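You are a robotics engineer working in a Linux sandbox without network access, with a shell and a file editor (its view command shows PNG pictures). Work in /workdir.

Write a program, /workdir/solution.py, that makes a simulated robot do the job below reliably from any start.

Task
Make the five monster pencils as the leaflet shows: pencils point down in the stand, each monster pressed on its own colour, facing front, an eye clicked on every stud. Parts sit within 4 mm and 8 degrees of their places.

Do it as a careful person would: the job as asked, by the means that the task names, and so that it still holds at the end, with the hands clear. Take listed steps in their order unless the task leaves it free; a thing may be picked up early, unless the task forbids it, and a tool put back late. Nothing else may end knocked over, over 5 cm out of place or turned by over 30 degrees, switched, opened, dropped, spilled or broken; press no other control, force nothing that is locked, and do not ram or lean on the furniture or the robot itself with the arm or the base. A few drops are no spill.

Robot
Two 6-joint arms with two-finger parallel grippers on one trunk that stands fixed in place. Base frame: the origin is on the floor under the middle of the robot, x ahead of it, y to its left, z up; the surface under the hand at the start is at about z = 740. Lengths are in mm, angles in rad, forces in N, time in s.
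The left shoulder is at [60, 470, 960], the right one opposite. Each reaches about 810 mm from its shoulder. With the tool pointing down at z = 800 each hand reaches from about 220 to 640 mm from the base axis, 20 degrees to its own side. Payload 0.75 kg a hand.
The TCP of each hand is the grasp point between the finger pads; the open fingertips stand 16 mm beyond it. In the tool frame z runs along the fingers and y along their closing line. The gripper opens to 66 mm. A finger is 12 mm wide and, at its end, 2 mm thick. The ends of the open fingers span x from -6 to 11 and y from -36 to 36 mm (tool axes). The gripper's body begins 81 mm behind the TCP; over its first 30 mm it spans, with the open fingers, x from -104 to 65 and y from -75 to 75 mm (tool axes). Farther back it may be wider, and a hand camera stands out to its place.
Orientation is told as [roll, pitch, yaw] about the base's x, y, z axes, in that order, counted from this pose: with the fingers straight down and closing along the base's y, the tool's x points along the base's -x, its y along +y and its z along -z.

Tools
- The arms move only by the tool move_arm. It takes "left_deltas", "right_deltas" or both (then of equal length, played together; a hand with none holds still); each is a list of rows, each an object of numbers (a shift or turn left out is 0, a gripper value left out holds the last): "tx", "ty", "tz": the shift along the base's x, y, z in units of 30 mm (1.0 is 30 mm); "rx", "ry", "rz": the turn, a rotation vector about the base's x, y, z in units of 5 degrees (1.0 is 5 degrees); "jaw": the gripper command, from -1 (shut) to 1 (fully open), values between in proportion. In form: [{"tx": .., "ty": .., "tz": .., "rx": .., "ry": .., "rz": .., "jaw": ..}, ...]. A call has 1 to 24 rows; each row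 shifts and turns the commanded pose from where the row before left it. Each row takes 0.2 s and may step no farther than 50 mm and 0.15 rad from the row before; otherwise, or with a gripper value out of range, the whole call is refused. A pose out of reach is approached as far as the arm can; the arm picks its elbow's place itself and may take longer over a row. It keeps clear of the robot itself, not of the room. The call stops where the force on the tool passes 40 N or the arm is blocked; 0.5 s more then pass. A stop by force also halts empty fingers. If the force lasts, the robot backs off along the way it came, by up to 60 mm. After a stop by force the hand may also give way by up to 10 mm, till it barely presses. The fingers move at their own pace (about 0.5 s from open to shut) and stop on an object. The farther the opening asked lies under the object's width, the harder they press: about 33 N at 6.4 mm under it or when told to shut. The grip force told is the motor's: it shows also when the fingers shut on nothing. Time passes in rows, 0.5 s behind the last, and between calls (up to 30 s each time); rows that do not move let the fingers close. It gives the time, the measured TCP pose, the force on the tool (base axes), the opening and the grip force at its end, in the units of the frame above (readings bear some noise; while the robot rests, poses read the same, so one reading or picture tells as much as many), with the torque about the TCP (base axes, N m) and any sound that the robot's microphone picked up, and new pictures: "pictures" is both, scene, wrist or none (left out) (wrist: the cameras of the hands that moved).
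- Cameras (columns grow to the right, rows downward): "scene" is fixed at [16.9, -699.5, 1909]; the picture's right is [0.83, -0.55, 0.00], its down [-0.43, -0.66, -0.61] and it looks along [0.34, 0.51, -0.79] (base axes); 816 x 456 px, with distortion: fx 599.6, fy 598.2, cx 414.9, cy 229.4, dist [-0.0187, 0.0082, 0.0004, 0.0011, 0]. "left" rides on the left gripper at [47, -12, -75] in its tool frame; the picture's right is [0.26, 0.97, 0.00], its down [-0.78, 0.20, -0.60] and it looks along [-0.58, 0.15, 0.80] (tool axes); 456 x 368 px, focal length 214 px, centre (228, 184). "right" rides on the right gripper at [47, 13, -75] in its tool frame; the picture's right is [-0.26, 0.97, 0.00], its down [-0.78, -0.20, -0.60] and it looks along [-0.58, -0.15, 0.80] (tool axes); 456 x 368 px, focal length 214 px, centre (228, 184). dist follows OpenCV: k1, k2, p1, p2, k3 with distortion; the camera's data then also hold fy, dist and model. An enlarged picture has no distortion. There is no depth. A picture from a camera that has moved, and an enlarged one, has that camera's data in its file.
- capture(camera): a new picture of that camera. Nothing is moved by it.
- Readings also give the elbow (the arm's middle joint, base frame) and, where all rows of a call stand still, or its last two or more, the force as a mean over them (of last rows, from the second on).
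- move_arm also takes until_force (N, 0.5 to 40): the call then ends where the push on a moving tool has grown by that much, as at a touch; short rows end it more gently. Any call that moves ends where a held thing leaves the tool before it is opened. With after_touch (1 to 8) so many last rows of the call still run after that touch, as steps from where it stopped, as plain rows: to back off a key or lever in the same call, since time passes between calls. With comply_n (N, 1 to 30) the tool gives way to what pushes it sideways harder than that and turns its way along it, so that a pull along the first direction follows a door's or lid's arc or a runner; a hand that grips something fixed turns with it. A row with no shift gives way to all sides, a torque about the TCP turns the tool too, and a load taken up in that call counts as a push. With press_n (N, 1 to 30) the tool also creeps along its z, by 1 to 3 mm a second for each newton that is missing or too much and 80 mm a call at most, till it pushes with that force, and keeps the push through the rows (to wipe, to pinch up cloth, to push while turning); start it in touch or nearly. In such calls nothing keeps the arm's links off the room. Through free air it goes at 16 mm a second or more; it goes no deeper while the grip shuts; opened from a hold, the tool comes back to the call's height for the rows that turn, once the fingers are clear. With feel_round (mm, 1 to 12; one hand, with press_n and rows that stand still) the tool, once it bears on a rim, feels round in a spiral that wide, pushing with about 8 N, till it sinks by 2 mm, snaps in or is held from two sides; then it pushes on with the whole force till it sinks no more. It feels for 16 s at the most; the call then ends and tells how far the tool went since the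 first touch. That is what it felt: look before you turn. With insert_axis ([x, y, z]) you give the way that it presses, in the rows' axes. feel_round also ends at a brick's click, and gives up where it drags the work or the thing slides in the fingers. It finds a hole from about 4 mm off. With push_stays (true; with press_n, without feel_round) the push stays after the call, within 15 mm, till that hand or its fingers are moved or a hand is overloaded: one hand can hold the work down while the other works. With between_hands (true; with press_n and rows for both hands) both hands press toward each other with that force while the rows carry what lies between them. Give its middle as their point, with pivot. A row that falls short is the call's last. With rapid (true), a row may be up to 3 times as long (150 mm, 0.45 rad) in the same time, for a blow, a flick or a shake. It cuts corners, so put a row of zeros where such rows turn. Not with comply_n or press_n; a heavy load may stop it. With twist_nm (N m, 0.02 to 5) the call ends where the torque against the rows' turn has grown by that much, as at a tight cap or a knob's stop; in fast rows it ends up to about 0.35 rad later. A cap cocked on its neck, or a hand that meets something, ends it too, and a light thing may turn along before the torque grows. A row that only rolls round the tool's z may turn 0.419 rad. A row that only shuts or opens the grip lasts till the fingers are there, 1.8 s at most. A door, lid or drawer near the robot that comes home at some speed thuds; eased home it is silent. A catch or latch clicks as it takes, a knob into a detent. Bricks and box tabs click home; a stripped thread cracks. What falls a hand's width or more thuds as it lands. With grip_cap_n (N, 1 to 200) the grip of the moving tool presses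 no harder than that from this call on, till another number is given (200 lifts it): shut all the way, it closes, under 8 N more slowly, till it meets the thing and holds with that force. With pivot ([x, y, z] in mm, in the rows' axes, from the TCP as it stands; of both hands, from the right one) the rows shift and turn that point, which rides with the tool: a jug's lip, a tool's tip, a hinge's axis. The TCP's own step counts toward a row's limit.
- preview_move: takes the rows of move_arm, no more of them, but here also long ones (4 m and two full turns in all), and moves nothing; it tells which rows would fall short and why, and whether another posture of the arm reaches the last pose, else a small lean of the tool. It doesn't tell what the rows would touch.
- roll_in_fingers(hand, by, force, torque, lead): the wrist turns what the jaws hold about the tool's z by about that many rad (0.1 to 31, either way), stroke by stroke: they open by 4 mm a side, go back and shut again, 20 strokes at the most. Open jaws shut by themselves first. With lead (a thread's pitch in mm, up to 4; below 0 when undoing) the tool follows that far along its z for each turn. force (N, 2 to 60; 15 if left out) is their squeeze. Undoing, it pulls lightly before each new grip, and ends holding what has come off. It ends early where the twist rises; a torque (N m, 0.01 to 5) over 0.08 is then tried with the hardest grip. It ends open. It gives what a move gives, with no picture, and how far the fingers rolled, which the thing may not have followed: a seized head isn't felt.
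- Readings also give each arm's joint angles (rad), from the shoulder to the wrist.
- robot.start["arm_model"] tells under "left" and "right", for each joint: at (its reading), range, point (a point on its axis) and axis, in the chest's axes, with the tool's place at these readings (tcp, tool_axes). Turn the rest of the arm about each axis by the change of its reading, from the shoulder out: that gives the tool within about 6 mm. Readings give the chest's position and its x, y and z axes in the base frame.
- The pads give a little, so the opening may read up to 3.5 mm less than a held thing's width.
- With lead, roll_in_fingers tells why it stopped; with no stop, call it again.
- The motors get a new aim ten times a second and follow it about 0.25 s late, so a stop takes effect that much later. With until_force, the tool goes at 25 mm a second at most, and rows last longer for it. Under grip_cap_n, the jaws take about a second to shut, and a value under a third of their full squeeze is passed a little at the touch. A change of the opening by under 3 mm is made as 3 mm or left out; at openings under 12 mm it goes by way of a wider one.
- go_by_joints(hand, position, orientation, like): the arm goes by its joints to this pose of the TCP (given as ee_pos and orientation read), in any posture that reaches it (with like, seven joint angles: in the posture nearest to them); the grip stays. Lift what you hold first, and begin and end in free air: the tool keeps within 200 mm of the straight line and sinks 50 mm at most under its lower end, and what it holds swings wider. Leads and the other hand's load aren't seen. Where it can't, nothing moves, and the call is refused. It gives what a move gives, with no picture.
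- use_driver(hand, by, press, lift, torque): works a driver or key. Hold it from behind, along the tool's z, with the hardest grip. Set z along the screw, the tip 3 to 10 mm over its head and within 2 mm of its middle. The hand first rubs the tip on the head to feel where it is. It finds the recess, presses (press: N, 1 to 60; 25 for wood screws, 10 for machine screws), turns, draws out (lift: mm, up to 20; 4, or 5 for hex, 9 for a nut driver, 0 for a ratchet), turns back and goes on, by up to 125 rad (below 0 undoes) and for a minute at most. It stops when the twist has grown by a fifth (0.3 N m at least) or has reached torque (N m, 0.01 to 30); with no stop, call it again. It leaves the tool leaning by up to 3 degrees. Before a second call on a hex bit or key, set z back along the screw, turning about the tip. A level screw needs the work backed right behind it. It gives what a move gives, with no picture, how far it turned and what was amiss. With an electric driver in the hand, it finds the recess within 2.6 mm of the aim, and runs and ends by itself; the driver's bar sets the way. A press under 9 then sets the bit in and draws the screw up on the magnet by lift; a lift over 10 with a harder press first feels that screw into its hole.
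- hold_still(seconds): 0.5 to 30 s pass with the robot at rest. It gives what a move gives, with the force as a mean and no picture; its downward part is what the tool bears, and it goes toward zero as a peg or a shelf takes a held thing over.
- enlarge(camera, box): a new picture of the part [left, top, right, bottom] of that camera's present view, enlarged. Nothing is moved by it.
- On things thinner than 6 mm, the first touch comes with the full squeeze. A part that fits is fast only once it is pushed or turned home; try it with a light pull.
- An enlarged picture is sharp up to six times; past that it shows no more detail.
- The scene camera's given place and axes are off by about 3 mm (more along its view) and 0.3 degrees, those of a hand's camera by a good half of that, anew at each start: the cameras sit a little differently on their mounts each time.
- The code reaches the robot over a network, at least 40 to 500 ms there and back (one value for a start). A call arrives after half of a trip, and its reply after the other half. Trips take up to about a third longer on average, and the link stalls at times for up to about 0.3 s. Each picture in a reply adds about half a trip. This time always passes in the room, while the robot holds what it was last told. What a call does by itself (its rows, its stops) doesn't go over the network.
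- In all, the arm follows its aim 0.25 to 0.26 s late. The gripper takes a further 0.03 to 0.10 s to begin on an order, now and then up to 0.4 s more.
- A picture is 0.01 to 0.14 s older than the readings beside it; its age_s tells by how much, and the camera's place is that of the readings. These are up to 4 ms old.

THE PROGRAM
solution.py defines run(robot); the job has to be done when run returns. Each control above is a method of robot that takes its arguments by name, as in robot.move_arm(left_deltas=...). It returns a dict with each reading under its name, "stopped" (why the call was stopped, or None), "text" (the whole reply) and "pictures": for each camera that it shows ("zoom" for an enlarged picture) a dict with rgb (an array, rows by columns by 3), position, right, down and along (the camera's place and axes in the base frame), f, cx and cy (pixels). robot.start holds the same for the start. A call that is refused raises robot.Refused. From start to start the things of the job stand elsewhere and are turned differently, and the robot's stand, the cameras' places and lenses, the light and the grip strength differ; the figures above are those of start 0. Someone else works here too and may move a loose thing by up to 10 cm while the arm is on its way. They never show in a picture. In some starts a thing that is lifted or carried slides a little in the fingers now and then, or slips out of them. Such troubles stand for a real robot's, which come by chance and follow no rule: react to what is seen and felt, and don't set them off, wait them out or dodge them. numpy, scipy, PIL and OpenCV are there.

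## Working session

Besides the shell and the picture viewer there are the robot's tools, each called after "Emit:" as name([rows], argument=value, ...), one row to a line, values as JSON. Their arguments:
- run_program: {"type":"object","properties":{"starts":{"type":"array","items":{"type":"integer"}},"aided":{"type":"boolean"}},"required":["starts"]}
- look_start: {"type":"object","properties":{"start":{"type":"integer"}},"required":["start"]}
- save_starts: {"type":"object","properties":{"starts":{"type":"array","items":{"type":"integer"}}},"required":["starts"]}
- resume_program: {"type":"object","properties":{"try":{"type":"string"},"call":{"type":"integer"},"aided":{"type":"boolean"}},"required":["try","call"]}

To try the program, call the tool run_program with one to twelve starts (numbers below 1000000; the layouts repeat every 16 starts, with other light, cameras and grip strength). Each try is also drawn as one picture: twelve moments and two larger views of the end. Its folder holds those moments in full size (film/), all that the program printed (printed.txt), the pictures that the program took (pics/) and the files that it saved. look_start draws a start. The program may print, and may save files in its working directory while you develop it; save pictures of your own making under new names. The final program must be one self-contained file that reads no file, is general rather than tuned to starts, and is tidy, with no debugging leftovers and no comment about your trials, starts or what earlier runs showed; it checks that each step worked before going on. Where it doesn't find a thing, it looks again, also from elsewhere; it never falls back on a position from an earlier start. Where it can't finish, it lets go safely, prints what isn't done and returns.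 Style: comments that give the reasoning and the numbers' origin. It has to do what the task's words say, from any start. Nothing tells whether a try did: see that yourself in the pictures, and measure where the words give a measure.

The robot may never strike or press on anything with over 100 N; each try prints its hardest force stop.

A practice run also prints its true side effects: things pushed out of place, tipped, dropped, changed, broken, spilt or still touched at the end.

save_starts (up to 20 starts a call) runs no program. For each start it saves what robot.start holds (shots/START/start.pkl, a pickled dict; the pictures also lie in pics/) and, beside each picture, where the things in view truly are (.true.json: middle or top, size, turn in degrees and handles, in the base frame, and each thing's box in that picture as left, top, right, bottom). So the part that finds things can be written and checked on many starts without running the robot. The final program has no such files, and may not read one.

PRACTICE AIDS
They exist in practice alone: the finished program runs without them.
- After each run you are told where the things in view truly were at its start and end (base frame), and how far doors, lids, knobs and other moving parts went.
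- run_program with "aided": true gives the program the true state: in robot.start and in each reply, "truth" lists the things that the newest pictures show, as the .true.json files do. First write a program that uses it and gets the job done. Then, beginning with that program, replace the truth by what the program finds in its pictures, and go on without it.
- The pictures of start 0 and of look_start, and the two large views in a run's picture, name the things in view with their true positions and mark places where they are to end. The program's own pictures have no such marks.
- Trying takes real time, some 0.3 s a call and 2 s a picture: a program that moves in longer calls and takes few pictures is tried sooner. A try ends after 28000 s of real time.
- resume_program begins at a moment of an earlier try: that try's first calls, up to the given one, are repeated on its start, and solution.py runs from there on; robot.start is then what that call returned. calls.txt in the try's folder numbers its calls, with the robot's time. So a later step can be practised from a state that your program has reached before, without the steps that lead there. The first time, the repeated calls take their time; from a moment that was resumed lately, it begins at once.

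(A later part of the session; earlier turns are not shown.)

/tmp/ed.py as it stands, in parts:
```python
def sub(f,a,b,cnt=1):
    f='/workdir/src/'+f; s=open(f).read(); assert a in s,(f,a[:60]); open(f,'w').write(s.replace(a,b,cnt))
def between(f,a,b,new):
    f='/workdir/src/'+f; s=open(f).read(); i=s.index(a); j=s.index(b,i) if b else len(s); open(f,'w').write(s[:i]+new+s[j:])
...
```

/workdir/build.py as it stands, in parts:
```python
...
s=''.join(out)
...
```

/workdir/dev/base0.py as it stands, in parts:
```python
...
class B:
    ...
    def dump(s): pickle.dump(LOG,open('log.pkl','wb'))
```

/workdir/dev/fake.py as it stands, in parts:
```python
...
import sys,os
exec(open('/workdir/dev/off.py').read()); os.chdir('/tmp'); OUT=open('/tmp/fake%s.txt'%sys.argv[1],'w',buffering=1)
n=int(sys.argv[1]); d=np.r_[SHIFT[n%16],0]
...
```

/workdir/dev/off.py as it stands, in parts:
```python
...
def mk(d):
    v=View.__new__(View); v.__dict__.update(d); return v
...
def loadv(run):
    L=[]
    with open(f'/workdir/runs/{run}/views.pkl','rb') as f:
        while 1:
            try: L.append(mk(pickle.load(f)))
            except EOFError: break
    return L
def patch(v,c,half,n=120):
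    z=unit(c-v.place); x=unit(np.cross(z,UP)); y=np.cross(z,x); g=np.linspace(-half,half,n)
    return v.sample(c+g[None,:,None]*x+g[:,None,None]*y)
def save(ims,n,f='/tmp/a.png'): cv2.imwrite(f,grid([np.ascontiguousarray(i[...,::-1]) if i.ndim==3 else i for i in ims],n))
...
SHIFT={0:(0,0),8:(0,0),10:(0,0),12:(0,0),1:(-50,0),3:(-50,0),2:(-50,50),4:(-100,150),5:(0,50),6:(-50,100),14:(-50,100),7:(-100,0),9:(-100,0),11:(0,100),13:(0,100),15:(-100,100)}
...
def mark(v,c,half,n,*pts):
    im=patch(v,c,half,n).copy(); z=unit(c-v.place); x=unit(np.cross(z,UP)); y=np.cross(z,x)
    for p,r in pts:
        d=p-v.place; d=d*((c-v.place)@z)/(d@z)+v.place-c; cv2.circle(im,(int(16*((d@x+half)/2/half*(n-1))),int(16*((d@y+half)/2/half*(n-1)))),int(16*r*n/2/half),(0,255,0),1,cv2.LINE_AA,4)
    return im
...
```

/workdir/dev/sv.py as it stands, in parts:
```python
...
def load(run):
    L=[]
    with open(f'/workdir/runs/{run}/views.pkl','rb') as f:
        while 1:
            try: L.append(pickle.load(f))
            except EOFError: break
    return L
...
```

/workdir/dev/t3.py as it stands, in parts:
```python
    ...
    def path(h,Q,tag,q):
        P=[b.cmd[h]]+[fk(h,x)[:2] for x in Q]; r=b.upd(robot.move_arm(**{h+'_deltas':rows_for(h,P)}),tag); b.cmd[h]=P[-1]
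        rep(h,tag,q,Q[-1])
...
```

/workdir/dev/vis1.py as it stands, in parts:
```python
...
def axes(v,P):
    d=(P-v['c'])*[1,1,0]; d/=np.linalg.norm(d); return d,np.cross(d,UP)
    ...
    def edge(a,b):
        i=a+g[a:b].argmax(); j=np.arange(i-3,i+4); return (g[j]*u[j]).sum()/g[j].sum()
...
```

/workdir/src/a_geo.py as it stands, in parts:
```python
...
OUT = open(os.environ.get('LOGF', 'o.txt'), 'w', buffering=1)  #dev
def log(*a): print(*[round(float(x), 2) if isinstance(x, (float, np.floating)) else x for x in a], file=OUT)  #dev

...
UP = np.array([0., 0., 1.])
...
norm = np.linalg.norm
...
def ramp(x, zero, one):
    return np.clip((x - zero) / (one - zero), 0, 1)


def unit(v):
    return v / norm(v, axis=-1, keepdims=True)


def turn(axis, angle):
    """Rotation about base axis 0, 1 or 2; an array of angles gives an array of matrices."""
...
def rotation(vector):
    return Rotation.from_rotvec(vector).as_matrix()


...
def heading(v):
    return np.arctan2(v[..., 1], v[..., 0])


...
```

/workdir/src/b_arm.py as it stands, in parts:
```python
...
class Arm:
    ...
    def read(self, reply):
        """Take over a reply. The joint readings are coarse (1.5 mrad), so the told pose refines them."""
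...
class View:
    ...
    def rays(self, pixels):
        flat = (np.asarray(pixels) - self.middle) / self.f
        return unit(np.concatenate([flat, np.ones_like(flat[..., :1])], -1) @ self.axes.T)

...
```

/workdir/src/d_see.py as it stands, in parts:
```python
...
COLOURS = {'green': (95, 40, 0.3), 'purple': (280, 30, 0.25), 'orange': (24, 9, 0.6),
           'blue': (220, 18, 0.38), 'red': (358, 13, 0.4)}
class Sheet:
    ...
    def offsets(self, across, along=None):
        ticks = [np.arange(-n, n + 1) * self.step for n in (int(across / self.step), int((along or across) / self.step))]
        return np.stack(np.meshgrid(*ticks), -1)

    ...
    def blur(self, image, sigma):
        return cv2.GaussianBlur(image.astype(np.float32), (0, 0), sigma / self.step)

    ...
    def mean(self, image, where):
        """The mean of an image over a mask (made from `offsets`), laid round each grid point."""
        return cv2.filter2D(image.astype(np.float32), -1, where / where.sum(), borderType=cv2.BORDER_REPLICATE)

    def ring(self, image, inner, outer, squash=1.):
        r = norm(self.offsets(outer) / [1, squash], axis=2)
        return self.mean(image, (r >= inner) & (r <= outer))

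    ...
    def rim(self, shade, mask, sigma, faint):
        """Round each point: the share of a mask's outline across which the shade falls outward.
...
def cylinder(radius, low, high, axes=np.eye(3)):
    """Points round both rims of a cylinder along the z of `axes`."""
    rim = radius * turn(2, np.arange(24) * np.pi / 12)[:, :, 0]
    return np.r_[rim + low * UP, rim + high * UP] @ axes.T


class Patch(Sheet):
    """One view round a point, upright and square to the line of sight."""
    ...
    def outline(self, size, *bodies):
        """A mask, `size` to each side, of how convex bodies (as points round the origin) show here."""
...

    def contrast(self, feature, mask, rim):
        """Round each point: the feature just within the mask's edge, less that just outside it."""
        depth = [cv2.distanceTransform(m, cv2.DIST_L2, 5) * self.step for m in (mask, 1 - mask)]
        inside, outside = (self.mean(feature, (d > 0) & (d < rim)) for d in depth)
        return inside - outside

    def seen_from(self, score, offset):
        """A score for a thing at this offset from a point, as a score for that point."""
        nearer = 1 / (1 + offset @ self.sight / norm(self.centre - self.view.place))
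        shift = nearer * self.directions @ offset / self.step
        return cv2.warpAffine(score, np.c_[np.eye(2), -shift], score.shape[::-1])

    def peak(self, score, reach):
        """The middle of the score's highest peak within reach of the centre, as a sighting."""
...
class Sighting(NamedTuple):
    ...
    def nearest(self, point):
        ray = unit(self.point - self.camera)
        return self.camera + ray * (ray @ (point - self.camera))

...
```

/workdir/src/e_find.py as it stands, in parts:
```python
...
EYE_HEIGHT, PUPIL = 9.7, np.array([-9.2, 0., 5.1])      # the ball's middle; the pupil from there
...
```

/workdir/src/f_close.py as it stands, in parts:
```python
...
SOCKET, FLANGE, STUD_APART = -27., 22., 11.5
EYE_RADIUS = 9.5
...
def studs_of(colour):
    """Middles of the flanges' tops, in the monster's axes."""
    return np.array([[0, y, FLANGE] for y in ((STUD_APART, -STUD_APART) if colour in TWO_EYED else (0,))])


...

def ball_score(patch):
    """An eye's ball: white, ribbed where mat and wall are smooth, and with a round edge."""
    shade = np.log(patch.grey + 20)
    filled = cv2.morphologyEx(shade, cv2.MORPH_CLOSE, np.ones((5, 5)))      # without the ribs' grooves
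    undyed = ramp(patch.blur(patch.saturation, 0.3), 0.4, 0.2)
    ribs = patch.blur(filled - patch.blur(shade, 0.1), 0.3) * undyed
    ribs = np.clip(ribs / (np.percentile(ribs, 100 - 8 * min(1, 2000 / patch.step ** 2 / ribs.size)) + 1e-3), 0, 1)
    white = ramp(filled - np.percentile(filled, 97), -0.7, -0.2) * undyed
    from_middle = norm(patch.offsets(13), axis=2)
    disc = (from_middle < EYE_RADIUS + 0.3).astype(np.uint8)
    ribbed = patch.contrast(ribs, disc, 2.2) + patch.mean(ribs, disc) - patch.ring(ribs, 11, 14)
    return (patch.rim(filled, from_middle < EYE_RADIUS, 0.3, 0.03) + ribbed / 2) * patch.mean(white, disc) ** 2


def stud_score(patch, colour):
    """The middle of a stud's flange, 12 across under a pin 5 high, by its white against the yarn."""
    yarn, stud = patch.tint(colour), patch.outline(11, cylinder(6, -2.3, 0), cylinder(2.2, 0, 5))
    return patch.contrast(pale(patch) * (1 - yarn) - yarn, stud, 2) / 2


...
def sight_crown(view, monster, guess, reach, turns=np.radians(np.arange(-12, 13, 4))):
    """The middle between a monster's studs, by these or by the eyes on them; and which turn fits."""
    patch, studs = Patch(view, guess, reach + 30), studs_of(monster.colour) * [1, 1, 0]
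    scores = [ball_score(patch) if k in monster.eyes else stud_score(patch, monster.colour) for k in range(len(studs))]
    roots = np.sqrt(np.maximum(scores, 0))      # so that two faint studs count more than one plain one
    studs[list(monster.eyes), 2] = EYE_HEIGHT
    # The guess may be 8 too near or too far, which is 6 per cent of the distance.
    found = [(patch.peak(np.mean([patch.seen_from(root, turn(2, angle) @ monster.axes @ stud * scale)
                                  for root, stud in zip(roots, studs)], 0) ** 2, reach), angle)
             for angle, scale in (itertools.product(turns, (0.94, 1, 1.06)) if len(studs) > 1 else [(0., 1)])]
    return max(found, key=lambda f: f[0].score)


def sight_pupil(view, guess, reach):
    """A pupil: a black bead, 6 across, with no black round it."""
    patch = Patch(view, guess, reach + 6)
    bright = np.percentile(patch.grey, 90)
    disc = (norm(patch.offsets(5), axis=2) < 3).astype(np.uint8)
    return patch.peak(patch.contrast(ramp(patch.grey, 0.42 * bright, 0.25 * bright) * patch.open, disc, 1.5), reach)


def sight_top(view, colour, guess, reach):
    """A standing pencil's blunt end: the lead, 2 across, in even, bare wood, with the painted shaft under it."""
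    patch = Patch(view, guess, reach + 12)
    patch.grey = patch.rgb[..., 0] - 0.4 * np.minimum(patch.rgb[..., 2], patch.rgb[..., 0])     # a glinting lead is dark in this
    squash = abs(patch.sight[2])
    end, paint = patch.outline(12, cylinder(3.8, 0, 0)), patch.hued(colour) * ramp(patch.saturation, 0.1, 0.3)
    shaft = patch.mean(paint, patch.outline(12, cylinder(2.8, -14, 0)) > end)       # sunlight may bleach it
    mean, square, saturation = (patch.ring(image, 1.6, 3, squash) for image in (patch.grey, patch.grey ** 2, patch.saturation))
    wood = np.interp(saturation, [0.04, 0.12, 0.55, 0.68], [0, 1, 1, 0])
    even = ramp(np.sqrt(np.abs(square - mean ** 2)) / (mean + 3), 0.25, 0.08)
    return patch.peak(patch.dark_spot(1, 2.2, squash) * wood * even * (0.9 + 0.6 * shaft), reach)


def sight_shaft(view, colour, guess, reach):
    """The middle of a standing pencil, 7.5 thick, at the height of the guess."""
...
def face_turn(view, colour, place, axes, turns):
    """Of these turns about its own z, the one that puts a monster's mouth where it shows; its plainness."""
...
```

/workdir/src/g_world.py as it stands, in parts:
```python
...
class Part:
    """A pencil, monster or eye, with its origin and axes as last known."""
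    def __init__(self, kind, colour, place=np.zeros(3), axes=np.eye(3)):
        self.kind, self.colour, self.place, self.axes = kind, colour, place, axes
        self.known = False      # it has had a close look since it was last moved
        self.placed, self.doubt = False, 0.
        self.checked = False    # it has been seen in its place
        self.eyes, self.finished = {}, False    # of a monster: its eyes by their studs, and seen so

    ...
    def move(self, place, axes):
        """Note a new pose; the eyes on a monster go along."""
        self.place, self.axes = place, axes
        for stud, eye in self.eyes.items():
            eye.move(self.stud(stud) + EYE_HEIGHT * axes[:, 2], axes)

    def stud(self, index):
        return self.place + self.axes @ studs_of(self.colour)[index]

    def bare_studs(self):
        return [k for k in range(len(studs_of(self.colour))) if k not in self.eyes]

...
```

View /tmp/a.png

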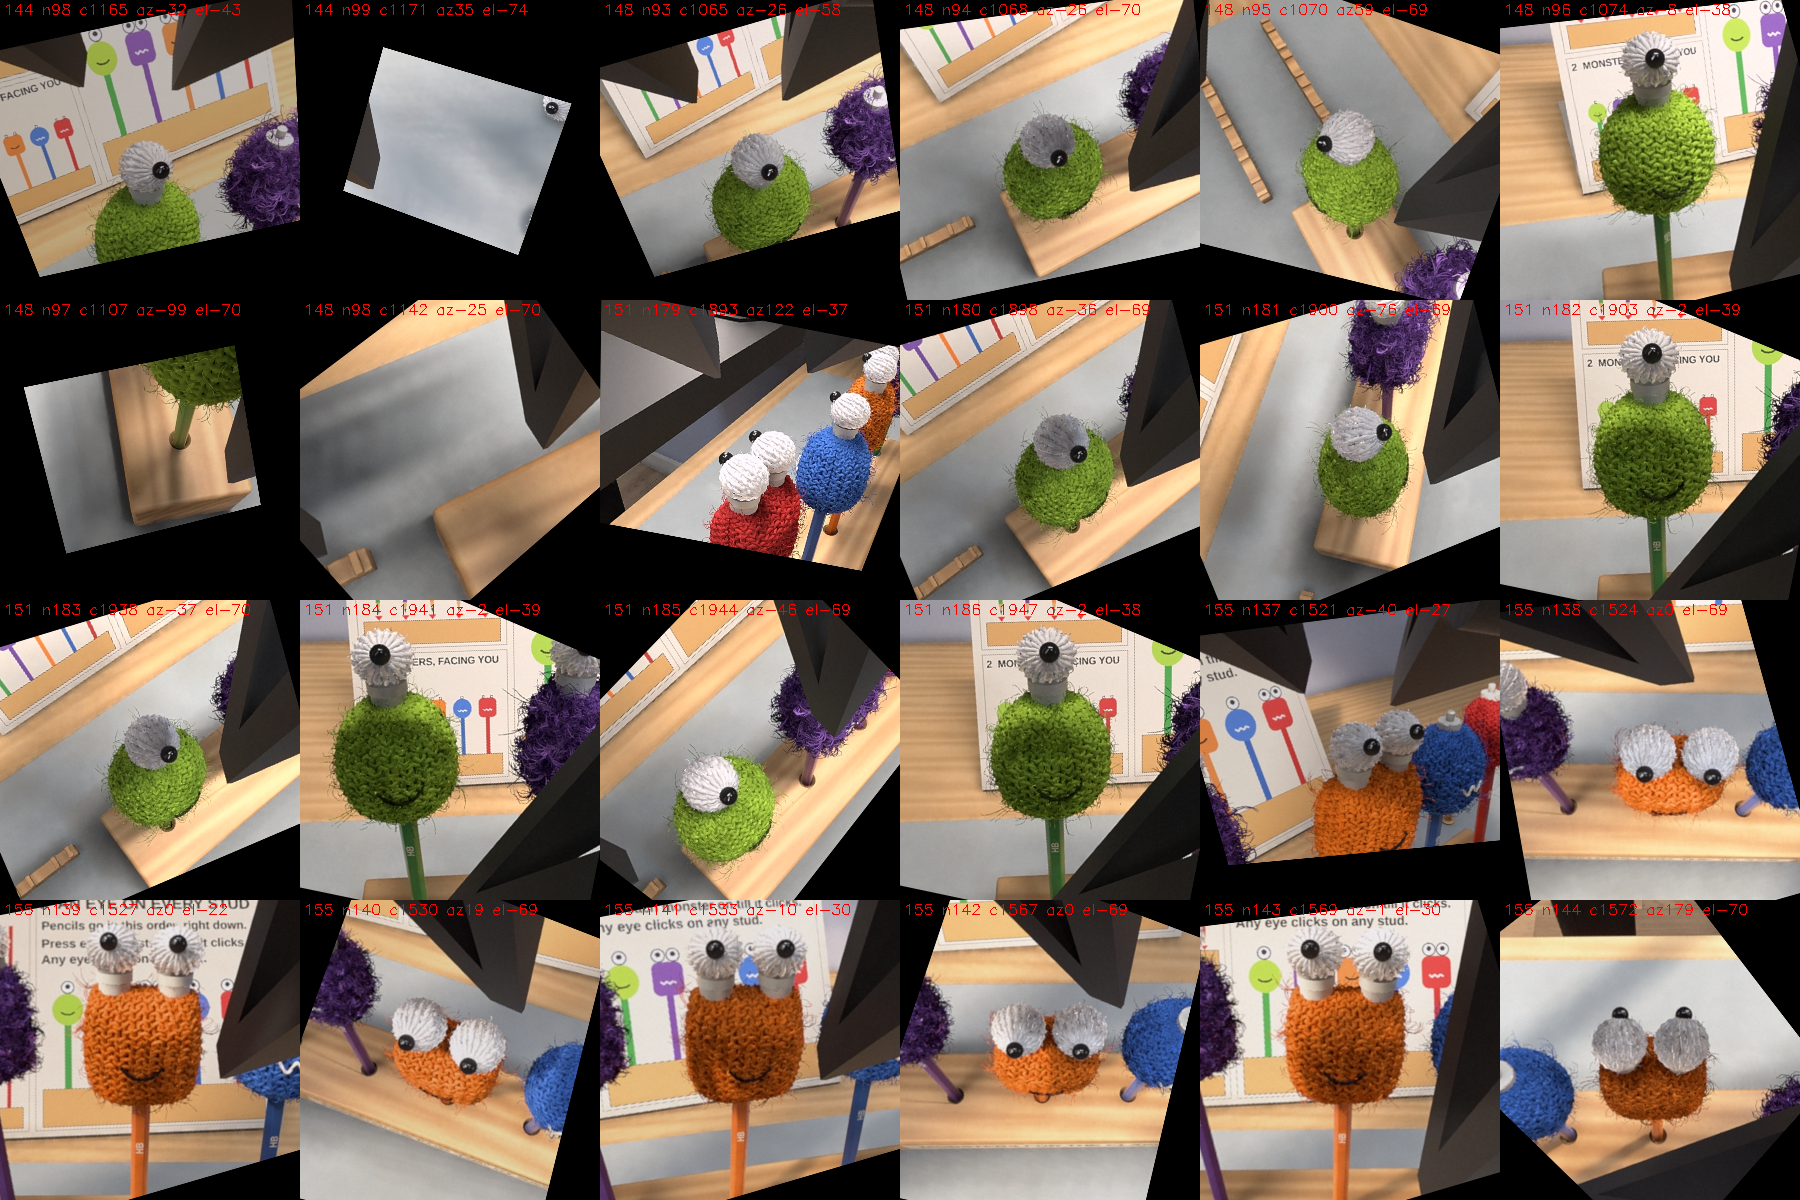

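```bash
cd /workdir && cat > /tmp/mkeyed.py <<'EOF'
exec(open('/workdir/dev/off.py').read())
import glob
D=[]
for run in sorted(os.path.basename(r) for r in glob.glob('/workdir/runs/03[0-9]_*')+glob.glob('/workdir/runs/04[0-9]_*')):
    if not os.path.exists(f'/workdir/runs/{run}/views.pkl'): continue
    for v in loadv(run):
        t=v.tag.split()
        if len(t)<2 or t[1] not in COLOURS or t[0] not in('eye','ront','finished') or not v.truth: continue
        ray=v.rays(np.array(v.rgb.shape[1::-1])/2); n=int(run.split('start')[1]); hole=np.array([525,20+66*(2-list(COLOURS).index(t[1])),929.])+np.r_[SHIFT[n%16],0]
        M=[x for x in v.truth if x['name'].endswith('monster') and norm(np.array(x['centre'])-hole)<22]
        if not M: continue
        m=M[0]; c=np.array(m['centre']); 
        if norm(np.cross(c+15*UP-v.place,ray))>45: continue
        E=[x for x in v.truth if x['name'].endswith('eye') and norm(np.array(x['centre'])[:2]-c[:2])<17 and abs(x['centre'][2]-961)<3]
        D.append((run,t[0],t[1],m,E,v.__dict__))
pickle.dump(D,open('/tmp/eyed.pkl','wb')); print(len(D),sum(len(d[4])>0 for d in D))
import collections; print(collections.Counter((d[1],d[2],len(d[4])) for d in D))
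EOF
python3 /tmp/mkeyed.py
```

```text
465 91
Counter({('ront', 'green', 0): 66, ('ront', 'blue', 0): 63, ('ront', 'orange', 0): 44, ('ront', 'red', 0): 44, ('eye', 'green', 0): 39, ('ront', 'purple', 0): 38, ('eye', 'orange', 1): 32, ('eye', 'blue', 0): 28, ('eye', 'orange', 0): 25, ('eye', 'purple', 1): 18, ('eye', 'red', 0): 15, ('eye', 'purple', 0): 12, ('eye', 'green', 1): 10, ('finished', 'green', 1): 9, ('ront', 'orange', 1): 9, ('eye', 'purple', 2): 6, ('ront', 'green', 1): 3, ('eye', 'blue', 1): 2, ('eye', 'orange', 2): 2})
```

```bash
cd /workdir && cat > /tmp/v13.py <<'EOF'
exec(open('/workdir/dev/off.py').read()); OUT=open('/dev/null','w')
D=[d for d in pickle.load(open('/tmp/eyed.pkl','rb')) if d[4]]
def mon(d):
    run,tag,c,m,E,v=d; M=Part('monster',c,np.array(m['centre']),turn(2,np.radians(m['yaw']+90)))
    for e in E:
        k=int(np.argmin([norm(M.stud(k)-e['centre']) for k in range(len(studs_of(c)))])); M.eyes[k]=Part('eye','white')
    M.move(M.place,M.axes); return M,mk(v)
if __name__=='__main__':
  ims=[]
  for d in D[::4]:
    M,v=mon(d); e=list(M.eyes.values())[0]; p=Patch(v,e.place,30)
    shade=np.log(p.grey+20); filled=cv2.morphologyEx(shade,cv2.MORPH_CLOSE,np.ones((5,5))); undyed=ramp(p.blur(p.saturation,0.3),0.4,0.2)
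    g=filled-p.blur(shade,0.1)
    a=p.rgb[::-1].astype(np.uint8); b=np.dstack([ramp(p.blur(g,0.3),0,0.15)*255*undyed,undyed*120,ramp(p.grey,80,20)*255])[::-1].astype(np.uint8)
    ims+=[cv2.resize(a,(200,200),interpolation=cv2.INTER_AREA),cv2.resize(b,(200,200),interpolation=cv2.INTER_AREA)]
  save(ims,8)
EOF
python3 /tmp/v13.py
```

```text
(no output)
```

View /tmp/a.png

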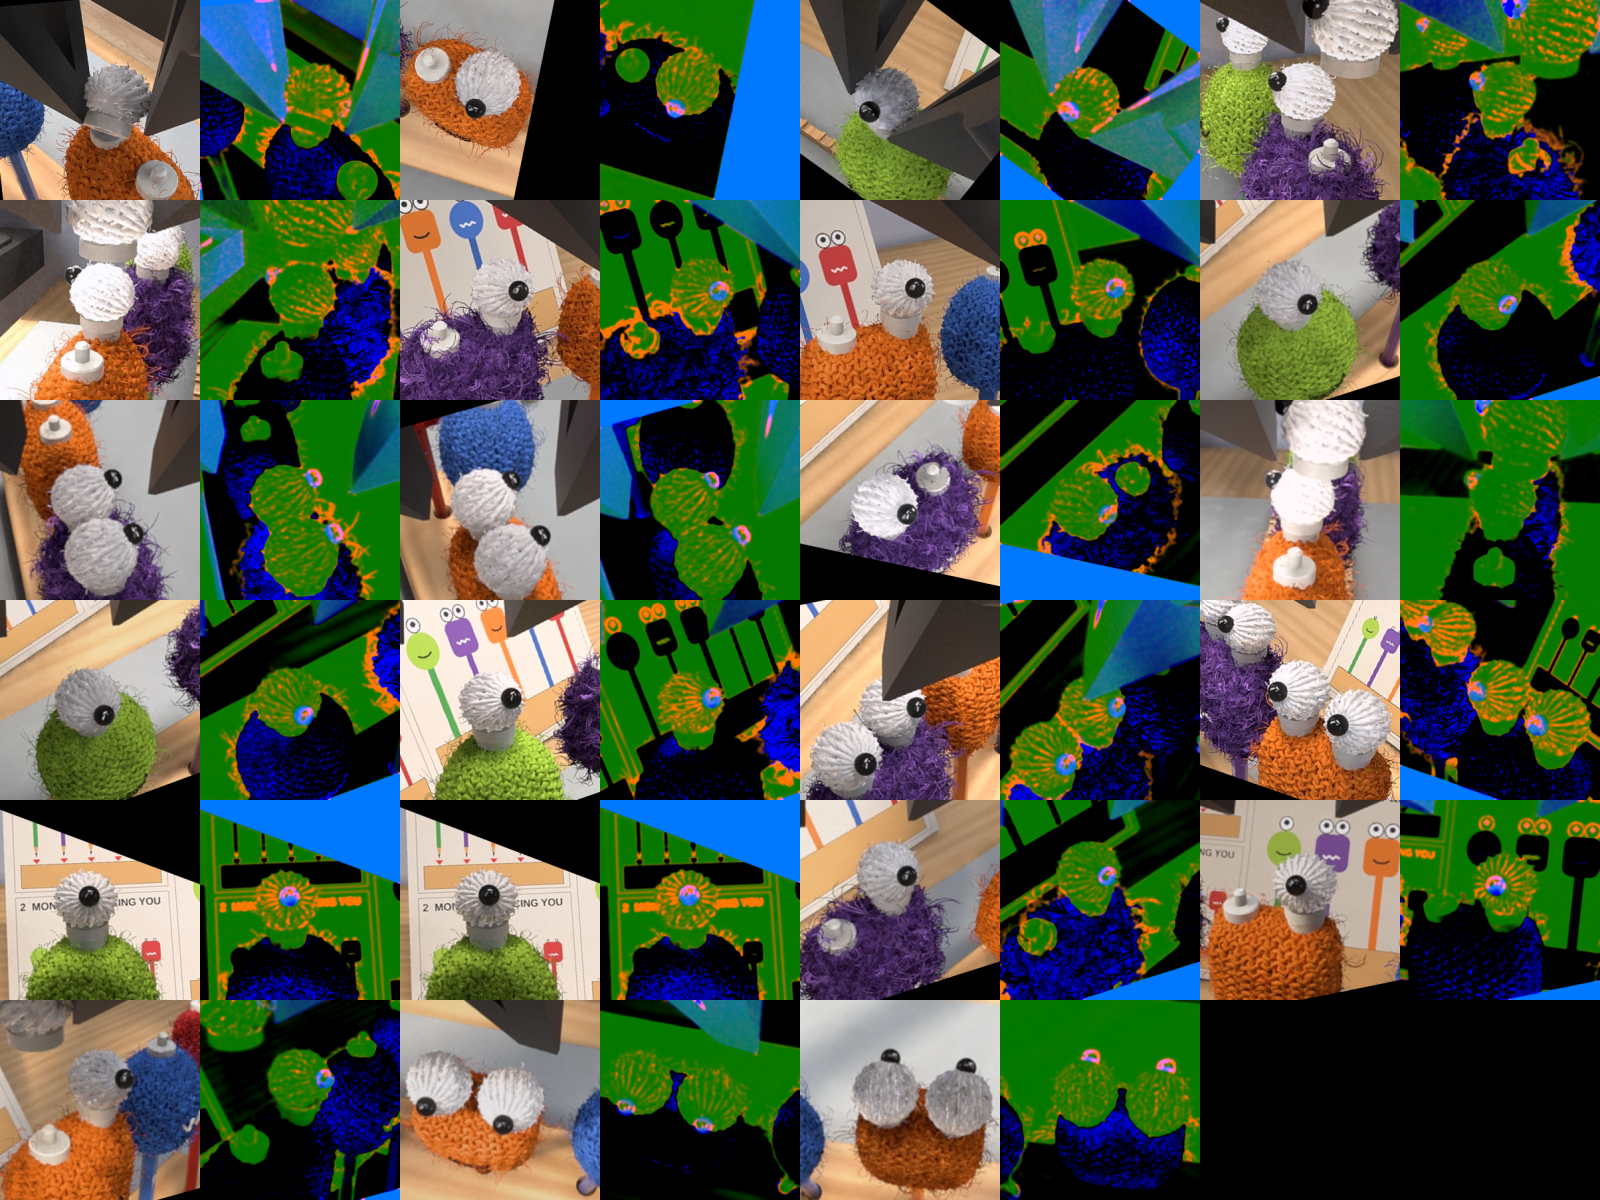

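```bash
cd /workdir && cat > /tmp/v14.py <<'EOF'
exec(open('/tmp/v13.py').read().split("if __name__")[0])
def pupil_score(patch):
    bright = np.percentile(patch.grey, 90)
    disc = (norm(patch.offsets(5), axis=2) < 3).astype(np.uint8)
    return patch.contrast(ramp(patch.grey, 0.42 * bright, 0.25 * bright) * patch.open, disc, 1.5)
def seated_score(patch, monster):
    bright=np.percentile(patch.grey,90)
    shade = np.log(patch.grey + 20)
    filled = cv2.morphologyEx(shade, cv2.MORPH_CLOSE, np.ones((5, 5)))
    undyed = ramp(patch.blur(patch.saturation, 0.3), 0.4, 0.2)
    white=undyed*ramp(filled-np.log(bright+20),-1.2,-0.8)
    ribs = ramp(patch.blur(filled - patch.blur(shade, 0.1), 0.3),0.01,0.06) * white
    disc = (norm(patch.offsets(13), axis=2) < EYE_RADIUS + 0.3).astype(np.uint8)
    shape=disc|patch.outline(13,cylinder(6,-EYE_HEIGHT-2.3,0))
    ball=(patch.contrast(white,shape,2)+patch.contrast(ribs,disc,2.2)+patch.mean(ribs,disc))*patch.mean(white,disc)**2
    pupil=patch.seen_from(patch.blur(cv2.dilate(np.maximum(pupil_score(patch),0),np.ones((13,13))),1),monster.axes@PUPIL)
    return np.maximum(ball,0)*(0.3+pupil)
ims=[];S=[]
for i,d in enumerate(D):
    M,v=mon(d)
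    for k,e in M.eyes.items():
        p=Patch(v,e.place,30); a=p.peak(seated_score(p,M),12); b=p.peak(ball_score(p),12); S.append((a.score,b.score,norm(a.point-b.point)))
        im=mark(v,a.point,20,130,(a.point,9.5)); 
        cv2.putText(im,'%d %.2f %.2f %.0f'%(i,a.score,b.score,norm(a.point-b.point)),(1,11),0,.38,(255,0,0),1); ims.append(im)
save(ims,13); S=np.array(S); print(np.percentile(S,[0,5,25,50,90],axis=0).round(2).tolist())
EOF
python3 /tmp/v14.py
```

```text
[[0.24, 0.13, 0.02], [0.3, 0.18, 0.08], [0.76, 0.33, 0.26], [0.95, 0.49, 0.44], [1.39, 0.81, 10.84]]
```

View /tmp/a.png

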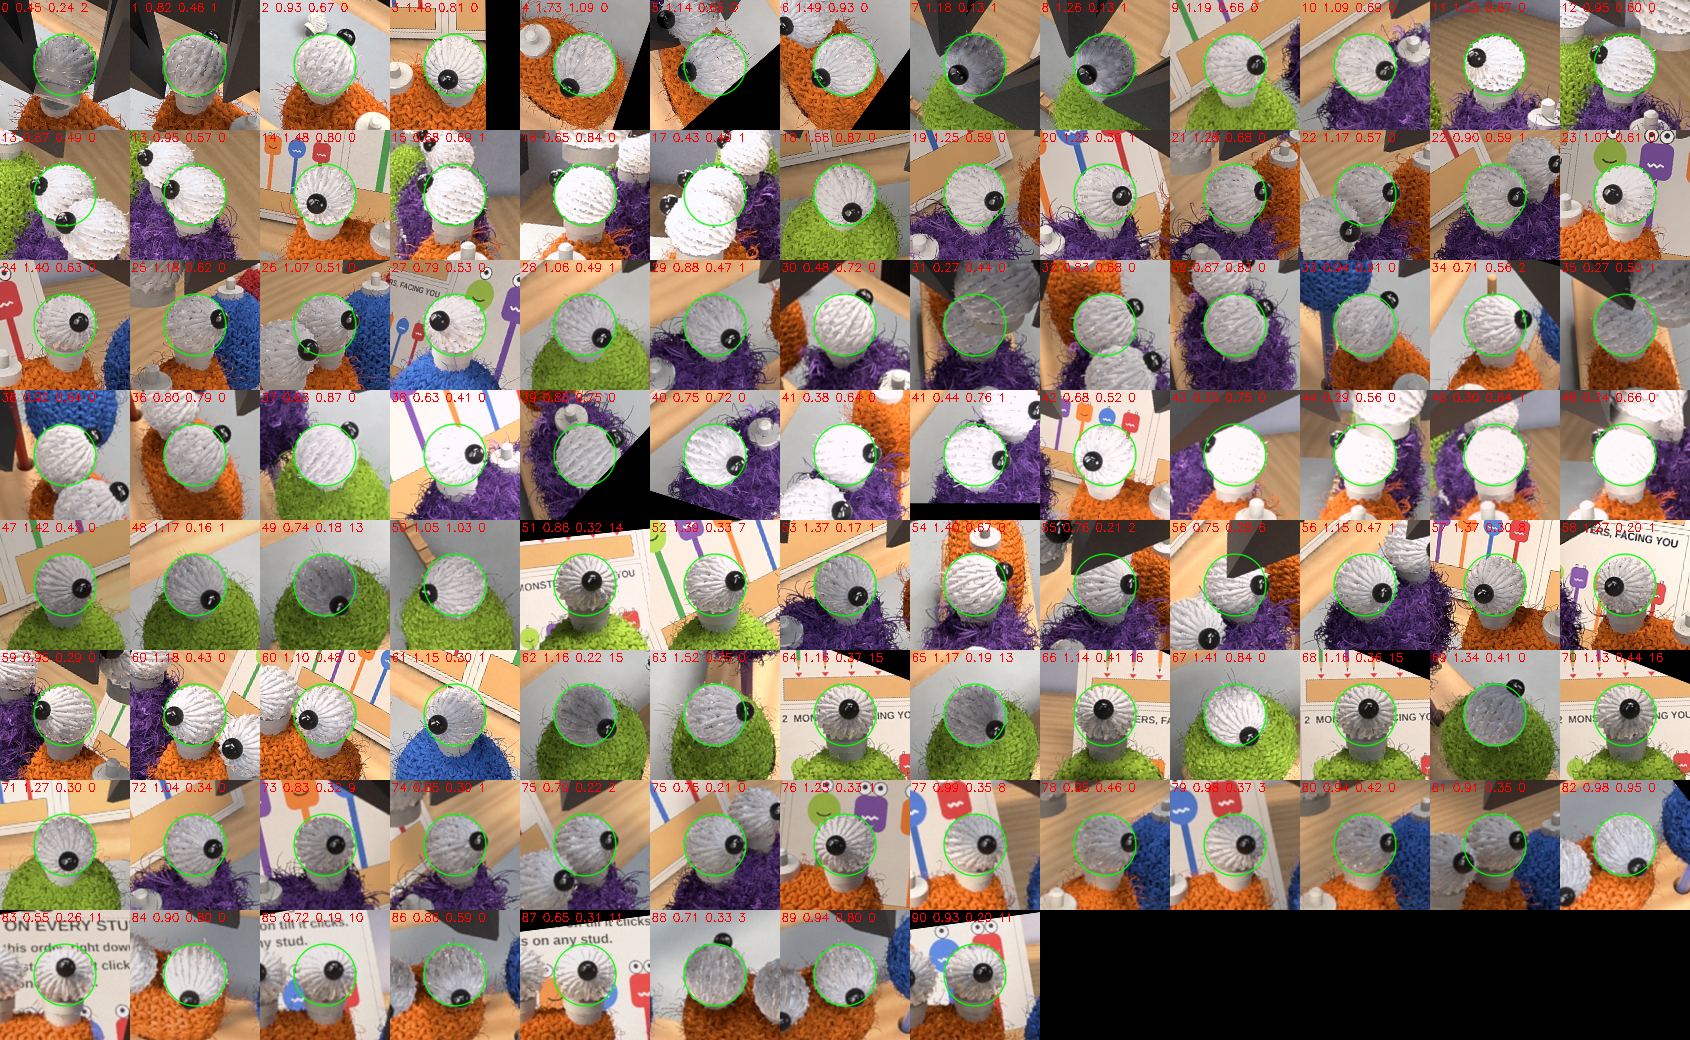

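```bash
cd /workdir && cat > /tmp/e4.py <<'EOF'
exec(open('/workdir/dev/ed.py').read())
between('f_close.py','def ball_score','def stud_score','''def grooves(patch):
    """The shade without an eye's fine grooves, how deep those are, and how free of dye each point is."""
    shade = np.log(patch.grey + 20)
    filled = cv2.morphologyEx(shade, cv2.MORPH_CLOSE, np.ones((5, 5)))
    return filled, patch.blur(filled - patch.blur(shade, 0.1), 0.3), ramp(patch.blur(patch.saturation, 0.3), 0.4, 0.2)


def ball_score(patch):
    """An eye's ball: white, ribbed where the mat is smooth, and with a round edge."""
    filled, ribs, undyed = grooves(patch)
    ribs = ribs * undyed
    ribs = np.clip(ribs / (np.percentile(ribs, 100 - 8 * min(1, 2000 / patch.step ** 2 / ribs.size)) + 1e-3), 0, 1)
    white, disc = ramp(filled - np.percentile(filled, 97), -0.7, -0.2) * undyed, patch.disc(EYE_RADIUS + 0.3)
    ribbed = patch.contrast(ribs, disc, 2.2) + patch.mean(ribs, disc) - patch.ring(ribs, 11, 14)
    return (patch.rim(filled, patch.disc(EYE_RADIUS), 0.3, 0.03) + ribbed / 2) * patch.mean(white, disc) ** 2


def pupil_score(patch):
    """A pupil: a black bead, 6 across, with no black round it."""
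    bright = np.percentile(patch.grey, 90)
    return patch.contrast(ramp(patch.grey, 0.42 * bright, 0.25 * bright) * patch.open, patch.disc(3), 1.5)


def seated_score(patch, monster):
    """An eye on its stud. It may be in the hand's shade or before the white leaflet, so its pupil counts too."""
    filled, ribs, undyed = grooves(patch)
    white = undyed * ramp(filled - np.log(np.percentile(patch.grey, 90) + 20), -1.2, -0.8)
    ribs, disc = ramp(ribs, 0.01, 0.06) * white, patch.disc(EYE_RADIUS + 0.3)
    with_collar = disc | patch.outline(13, cylinder(6, -EYE_HEIGHT - 2.3, 0))
    ball = patch.contrast(white, with_collar, 2) + patch.contrast(ribs, disc, 2.2) + patch.mean(ribs, disc)
    pupil = patch.blur(cv2.dilate(np.maximum(pupil_score(patch), 0), np.ones((13, 13))), 1)       # it may look a little aside
    return np.maximum(ball, 0) * patch.mean(white, disc) ** 2 * (0.3 + patch.seen_from(pupil, monster.axes @ PUPIL))


''')
between('f_close.py','def sight_pupil','def sight_top','''def sight_pupil(view, guess, reach):
    patch = Patch(view, guess, reach + 6)
    return patch.peak(pupil_score(patch), reach)


def sight_seated(view, monster, stud, reach):
    patch = Patch(view, monster.eyes[stud].place, reach + 18)
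    return patch.peak(seated_score(patch, monster), reach)


''')
sub('f_close.py','scores = [ball_score(patch) if k in monster.eyes else stud_score(patch, monster.colour) for k in range(len(studs))]',
'''scores = [seated_score(patch, monster) if k in monster.eyes else stud_score(patch, monster.colour)
              for k in range(len(studs))]''')
sub('d_see.py','''    def contrast(self''','''    def disc(self, radius):
        return (norm(self.offsets(13 if radius > 5 else 5), axis=2) < radius).astype(np.uint8)

    def contrast(self''')
EOF
python3 /tmp/e4.py; python3 build.py; cat > /tmp/v15.py <<'EOF'
exec(open('/tmp/v13.py').read().split("if __name__")[0])
D=pickle.load(open('/tmp/eyed.pkl','rb'))
import collections; R=collections.defaultdict(list); F=[]
for i,d in enumerate(D):
    M,v=mon(d); s=unit(M.place-v.place); el=np.degrees(np.arcsin(s[2])); az=np.degrees(heading(s))
    if M.bare_studs() and i%4==0 and el<-45:
        k=M.bare_studs()[0]; p=Patch(v,M.stud(k)+EYE_HEIGHT*UP,28); F.append(p.peak(seated_score(p,M),9).score)
    if d[1]=='eye' or el<-45 or abs(az)>40: continue
    second,_=sight_crown(v,M,M.place+FLANGE*UP,12); top=second.nearest(M.place+FLANGE*UP)
    shaft=sight_shaft(v,M.colour,top-68*UP,10); axes=rotation(np.cross(UP,unit(top-shaft.point))); place=top-FLANGE*axes[:,2]
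    ang,plain=face_turn(v,M.colour,place,axes,np.radians(np.arange(-60,60,2)))
    R[M.colour,len(M.eyes)>0].append(round(np.degrees(ang)-d[3]['yaw']-90,1))
    if M.eyes: print(d[0],M.colour,'%.2f %.2f %.2f'%(second.score,shaft.score,plain),R[M.colour,True][-1])
for k in sorted(R): print(k,len(R[k]),np.round([np.mean(R[k]),np.std(R[k]),np.min(R[k]),np.max(R[k])],1))
print('bare',np.sort(F)[-12:]*100,len(F))
EOF
python3 /tmp/v15.py
```

```text
039_start148 green 0.78 0.66 0.63 6.5
039_start151 green 1.07 0.49 0.74 2.9
039_start151 green 1.04 0.52 0.75 0.6
039_start151 green 1.08 0.49 0.71 3.3
039_start151 green 1.04 0.47 0.70 3.5
039_start155 orange 0.39 0.76 0.74 -1.4
039_start155 orange 0.51 0.71 0.66 -1.3
039_start155 orange 0.46 0.69 0.66 -1.9
039_start155 orange 0.58 0.71 0.68 -1.8
('blue', False) 29 [ -1.7   9.9 -36.   25.8]
('green', False) 29 [ 0.4  2.2 -6.9  3.7]
('green', True) 5 [3.4 1.9 0.6 6.5]
('orange', False) 13 [ 1.6  3.1 -0.4 11.7]
('orange', True) 4 [-1.6  0.3 -1.9 -1.3]
('purple', False) 17 [ 0.3  0.9 -1.7  1.9]
('red', False) 17 [ 0.9  0.9 -0.8  2.7]
bare [  8.    8.1   8.6   8.6   8.8  10.3  10.5  14.   15.6  90.6 102.2 117.2] 54
```

```bash
cd /workdir && cat > /tmp/v16.py <<'EOF'
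exec(open('/tmp/v13.py').read().split("if __name__")[0])
D=pickle.load(open('/tmp/eyed.pkl','rb')); ims=[]
for i,d in enumerate(D):
    M,v=mon(d); s=unit(M.place-v.place); el=np.degrees(np.arcsin(s[2])); az=np.degrees(heading(s))
    if M.bare_studs() and i%4==0 and el<-45:
        k=M.bare_studs()[0]; p=Patch(v,M.stud(k)+EYE_HEIGHT*UP,28); a=p.peak(seated_score(p,M),9)
        if a.score>.5: ims.append(mark(v,a.point,42,260,(a.point,9.5)))
    if d[1]=='eye' or el<-45 or abs(az)>40: continue
    second,_=sight_crown(v,M,M.place+FLANGE*UP,12); top=second.nearest(M.place+FLANGE*UP)
    shaft=sight_shaft(v,M.colour,top-68*UP,10); axes=rotation(np.cross(UP,unit(top-shaft.point))); place=top-FLANGE*axes[:,2]
    ang,plain=face_turn(v,M.colour,place,axes,np.radians(np.arange(-60,60,2))); e=np.degrees(ang)-d[3]['yaw']-90
    if abs(e)>3.2:
        im=mark(v,place-5*UP,46,300,(top,1),(shaft.point,3.7),(place,1),(place+axes@turn(2,ang)@[-18.5,0,-12],1)); cv2.putText(im,'%s n%d e%.1f y%d t%d %.2f'%(d[0][:3]+d[0][-3:],v.n,e,d[3]['yaw']+90,d[3]['tilt'],plain),(1,12),0,.45,(255,0,0),1); ims.append(im)
save([cv2.resize(i,(300,300)) for i in ims],6)
EOF
python3 /tmp/v16.py
```

```text
(no output)
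```

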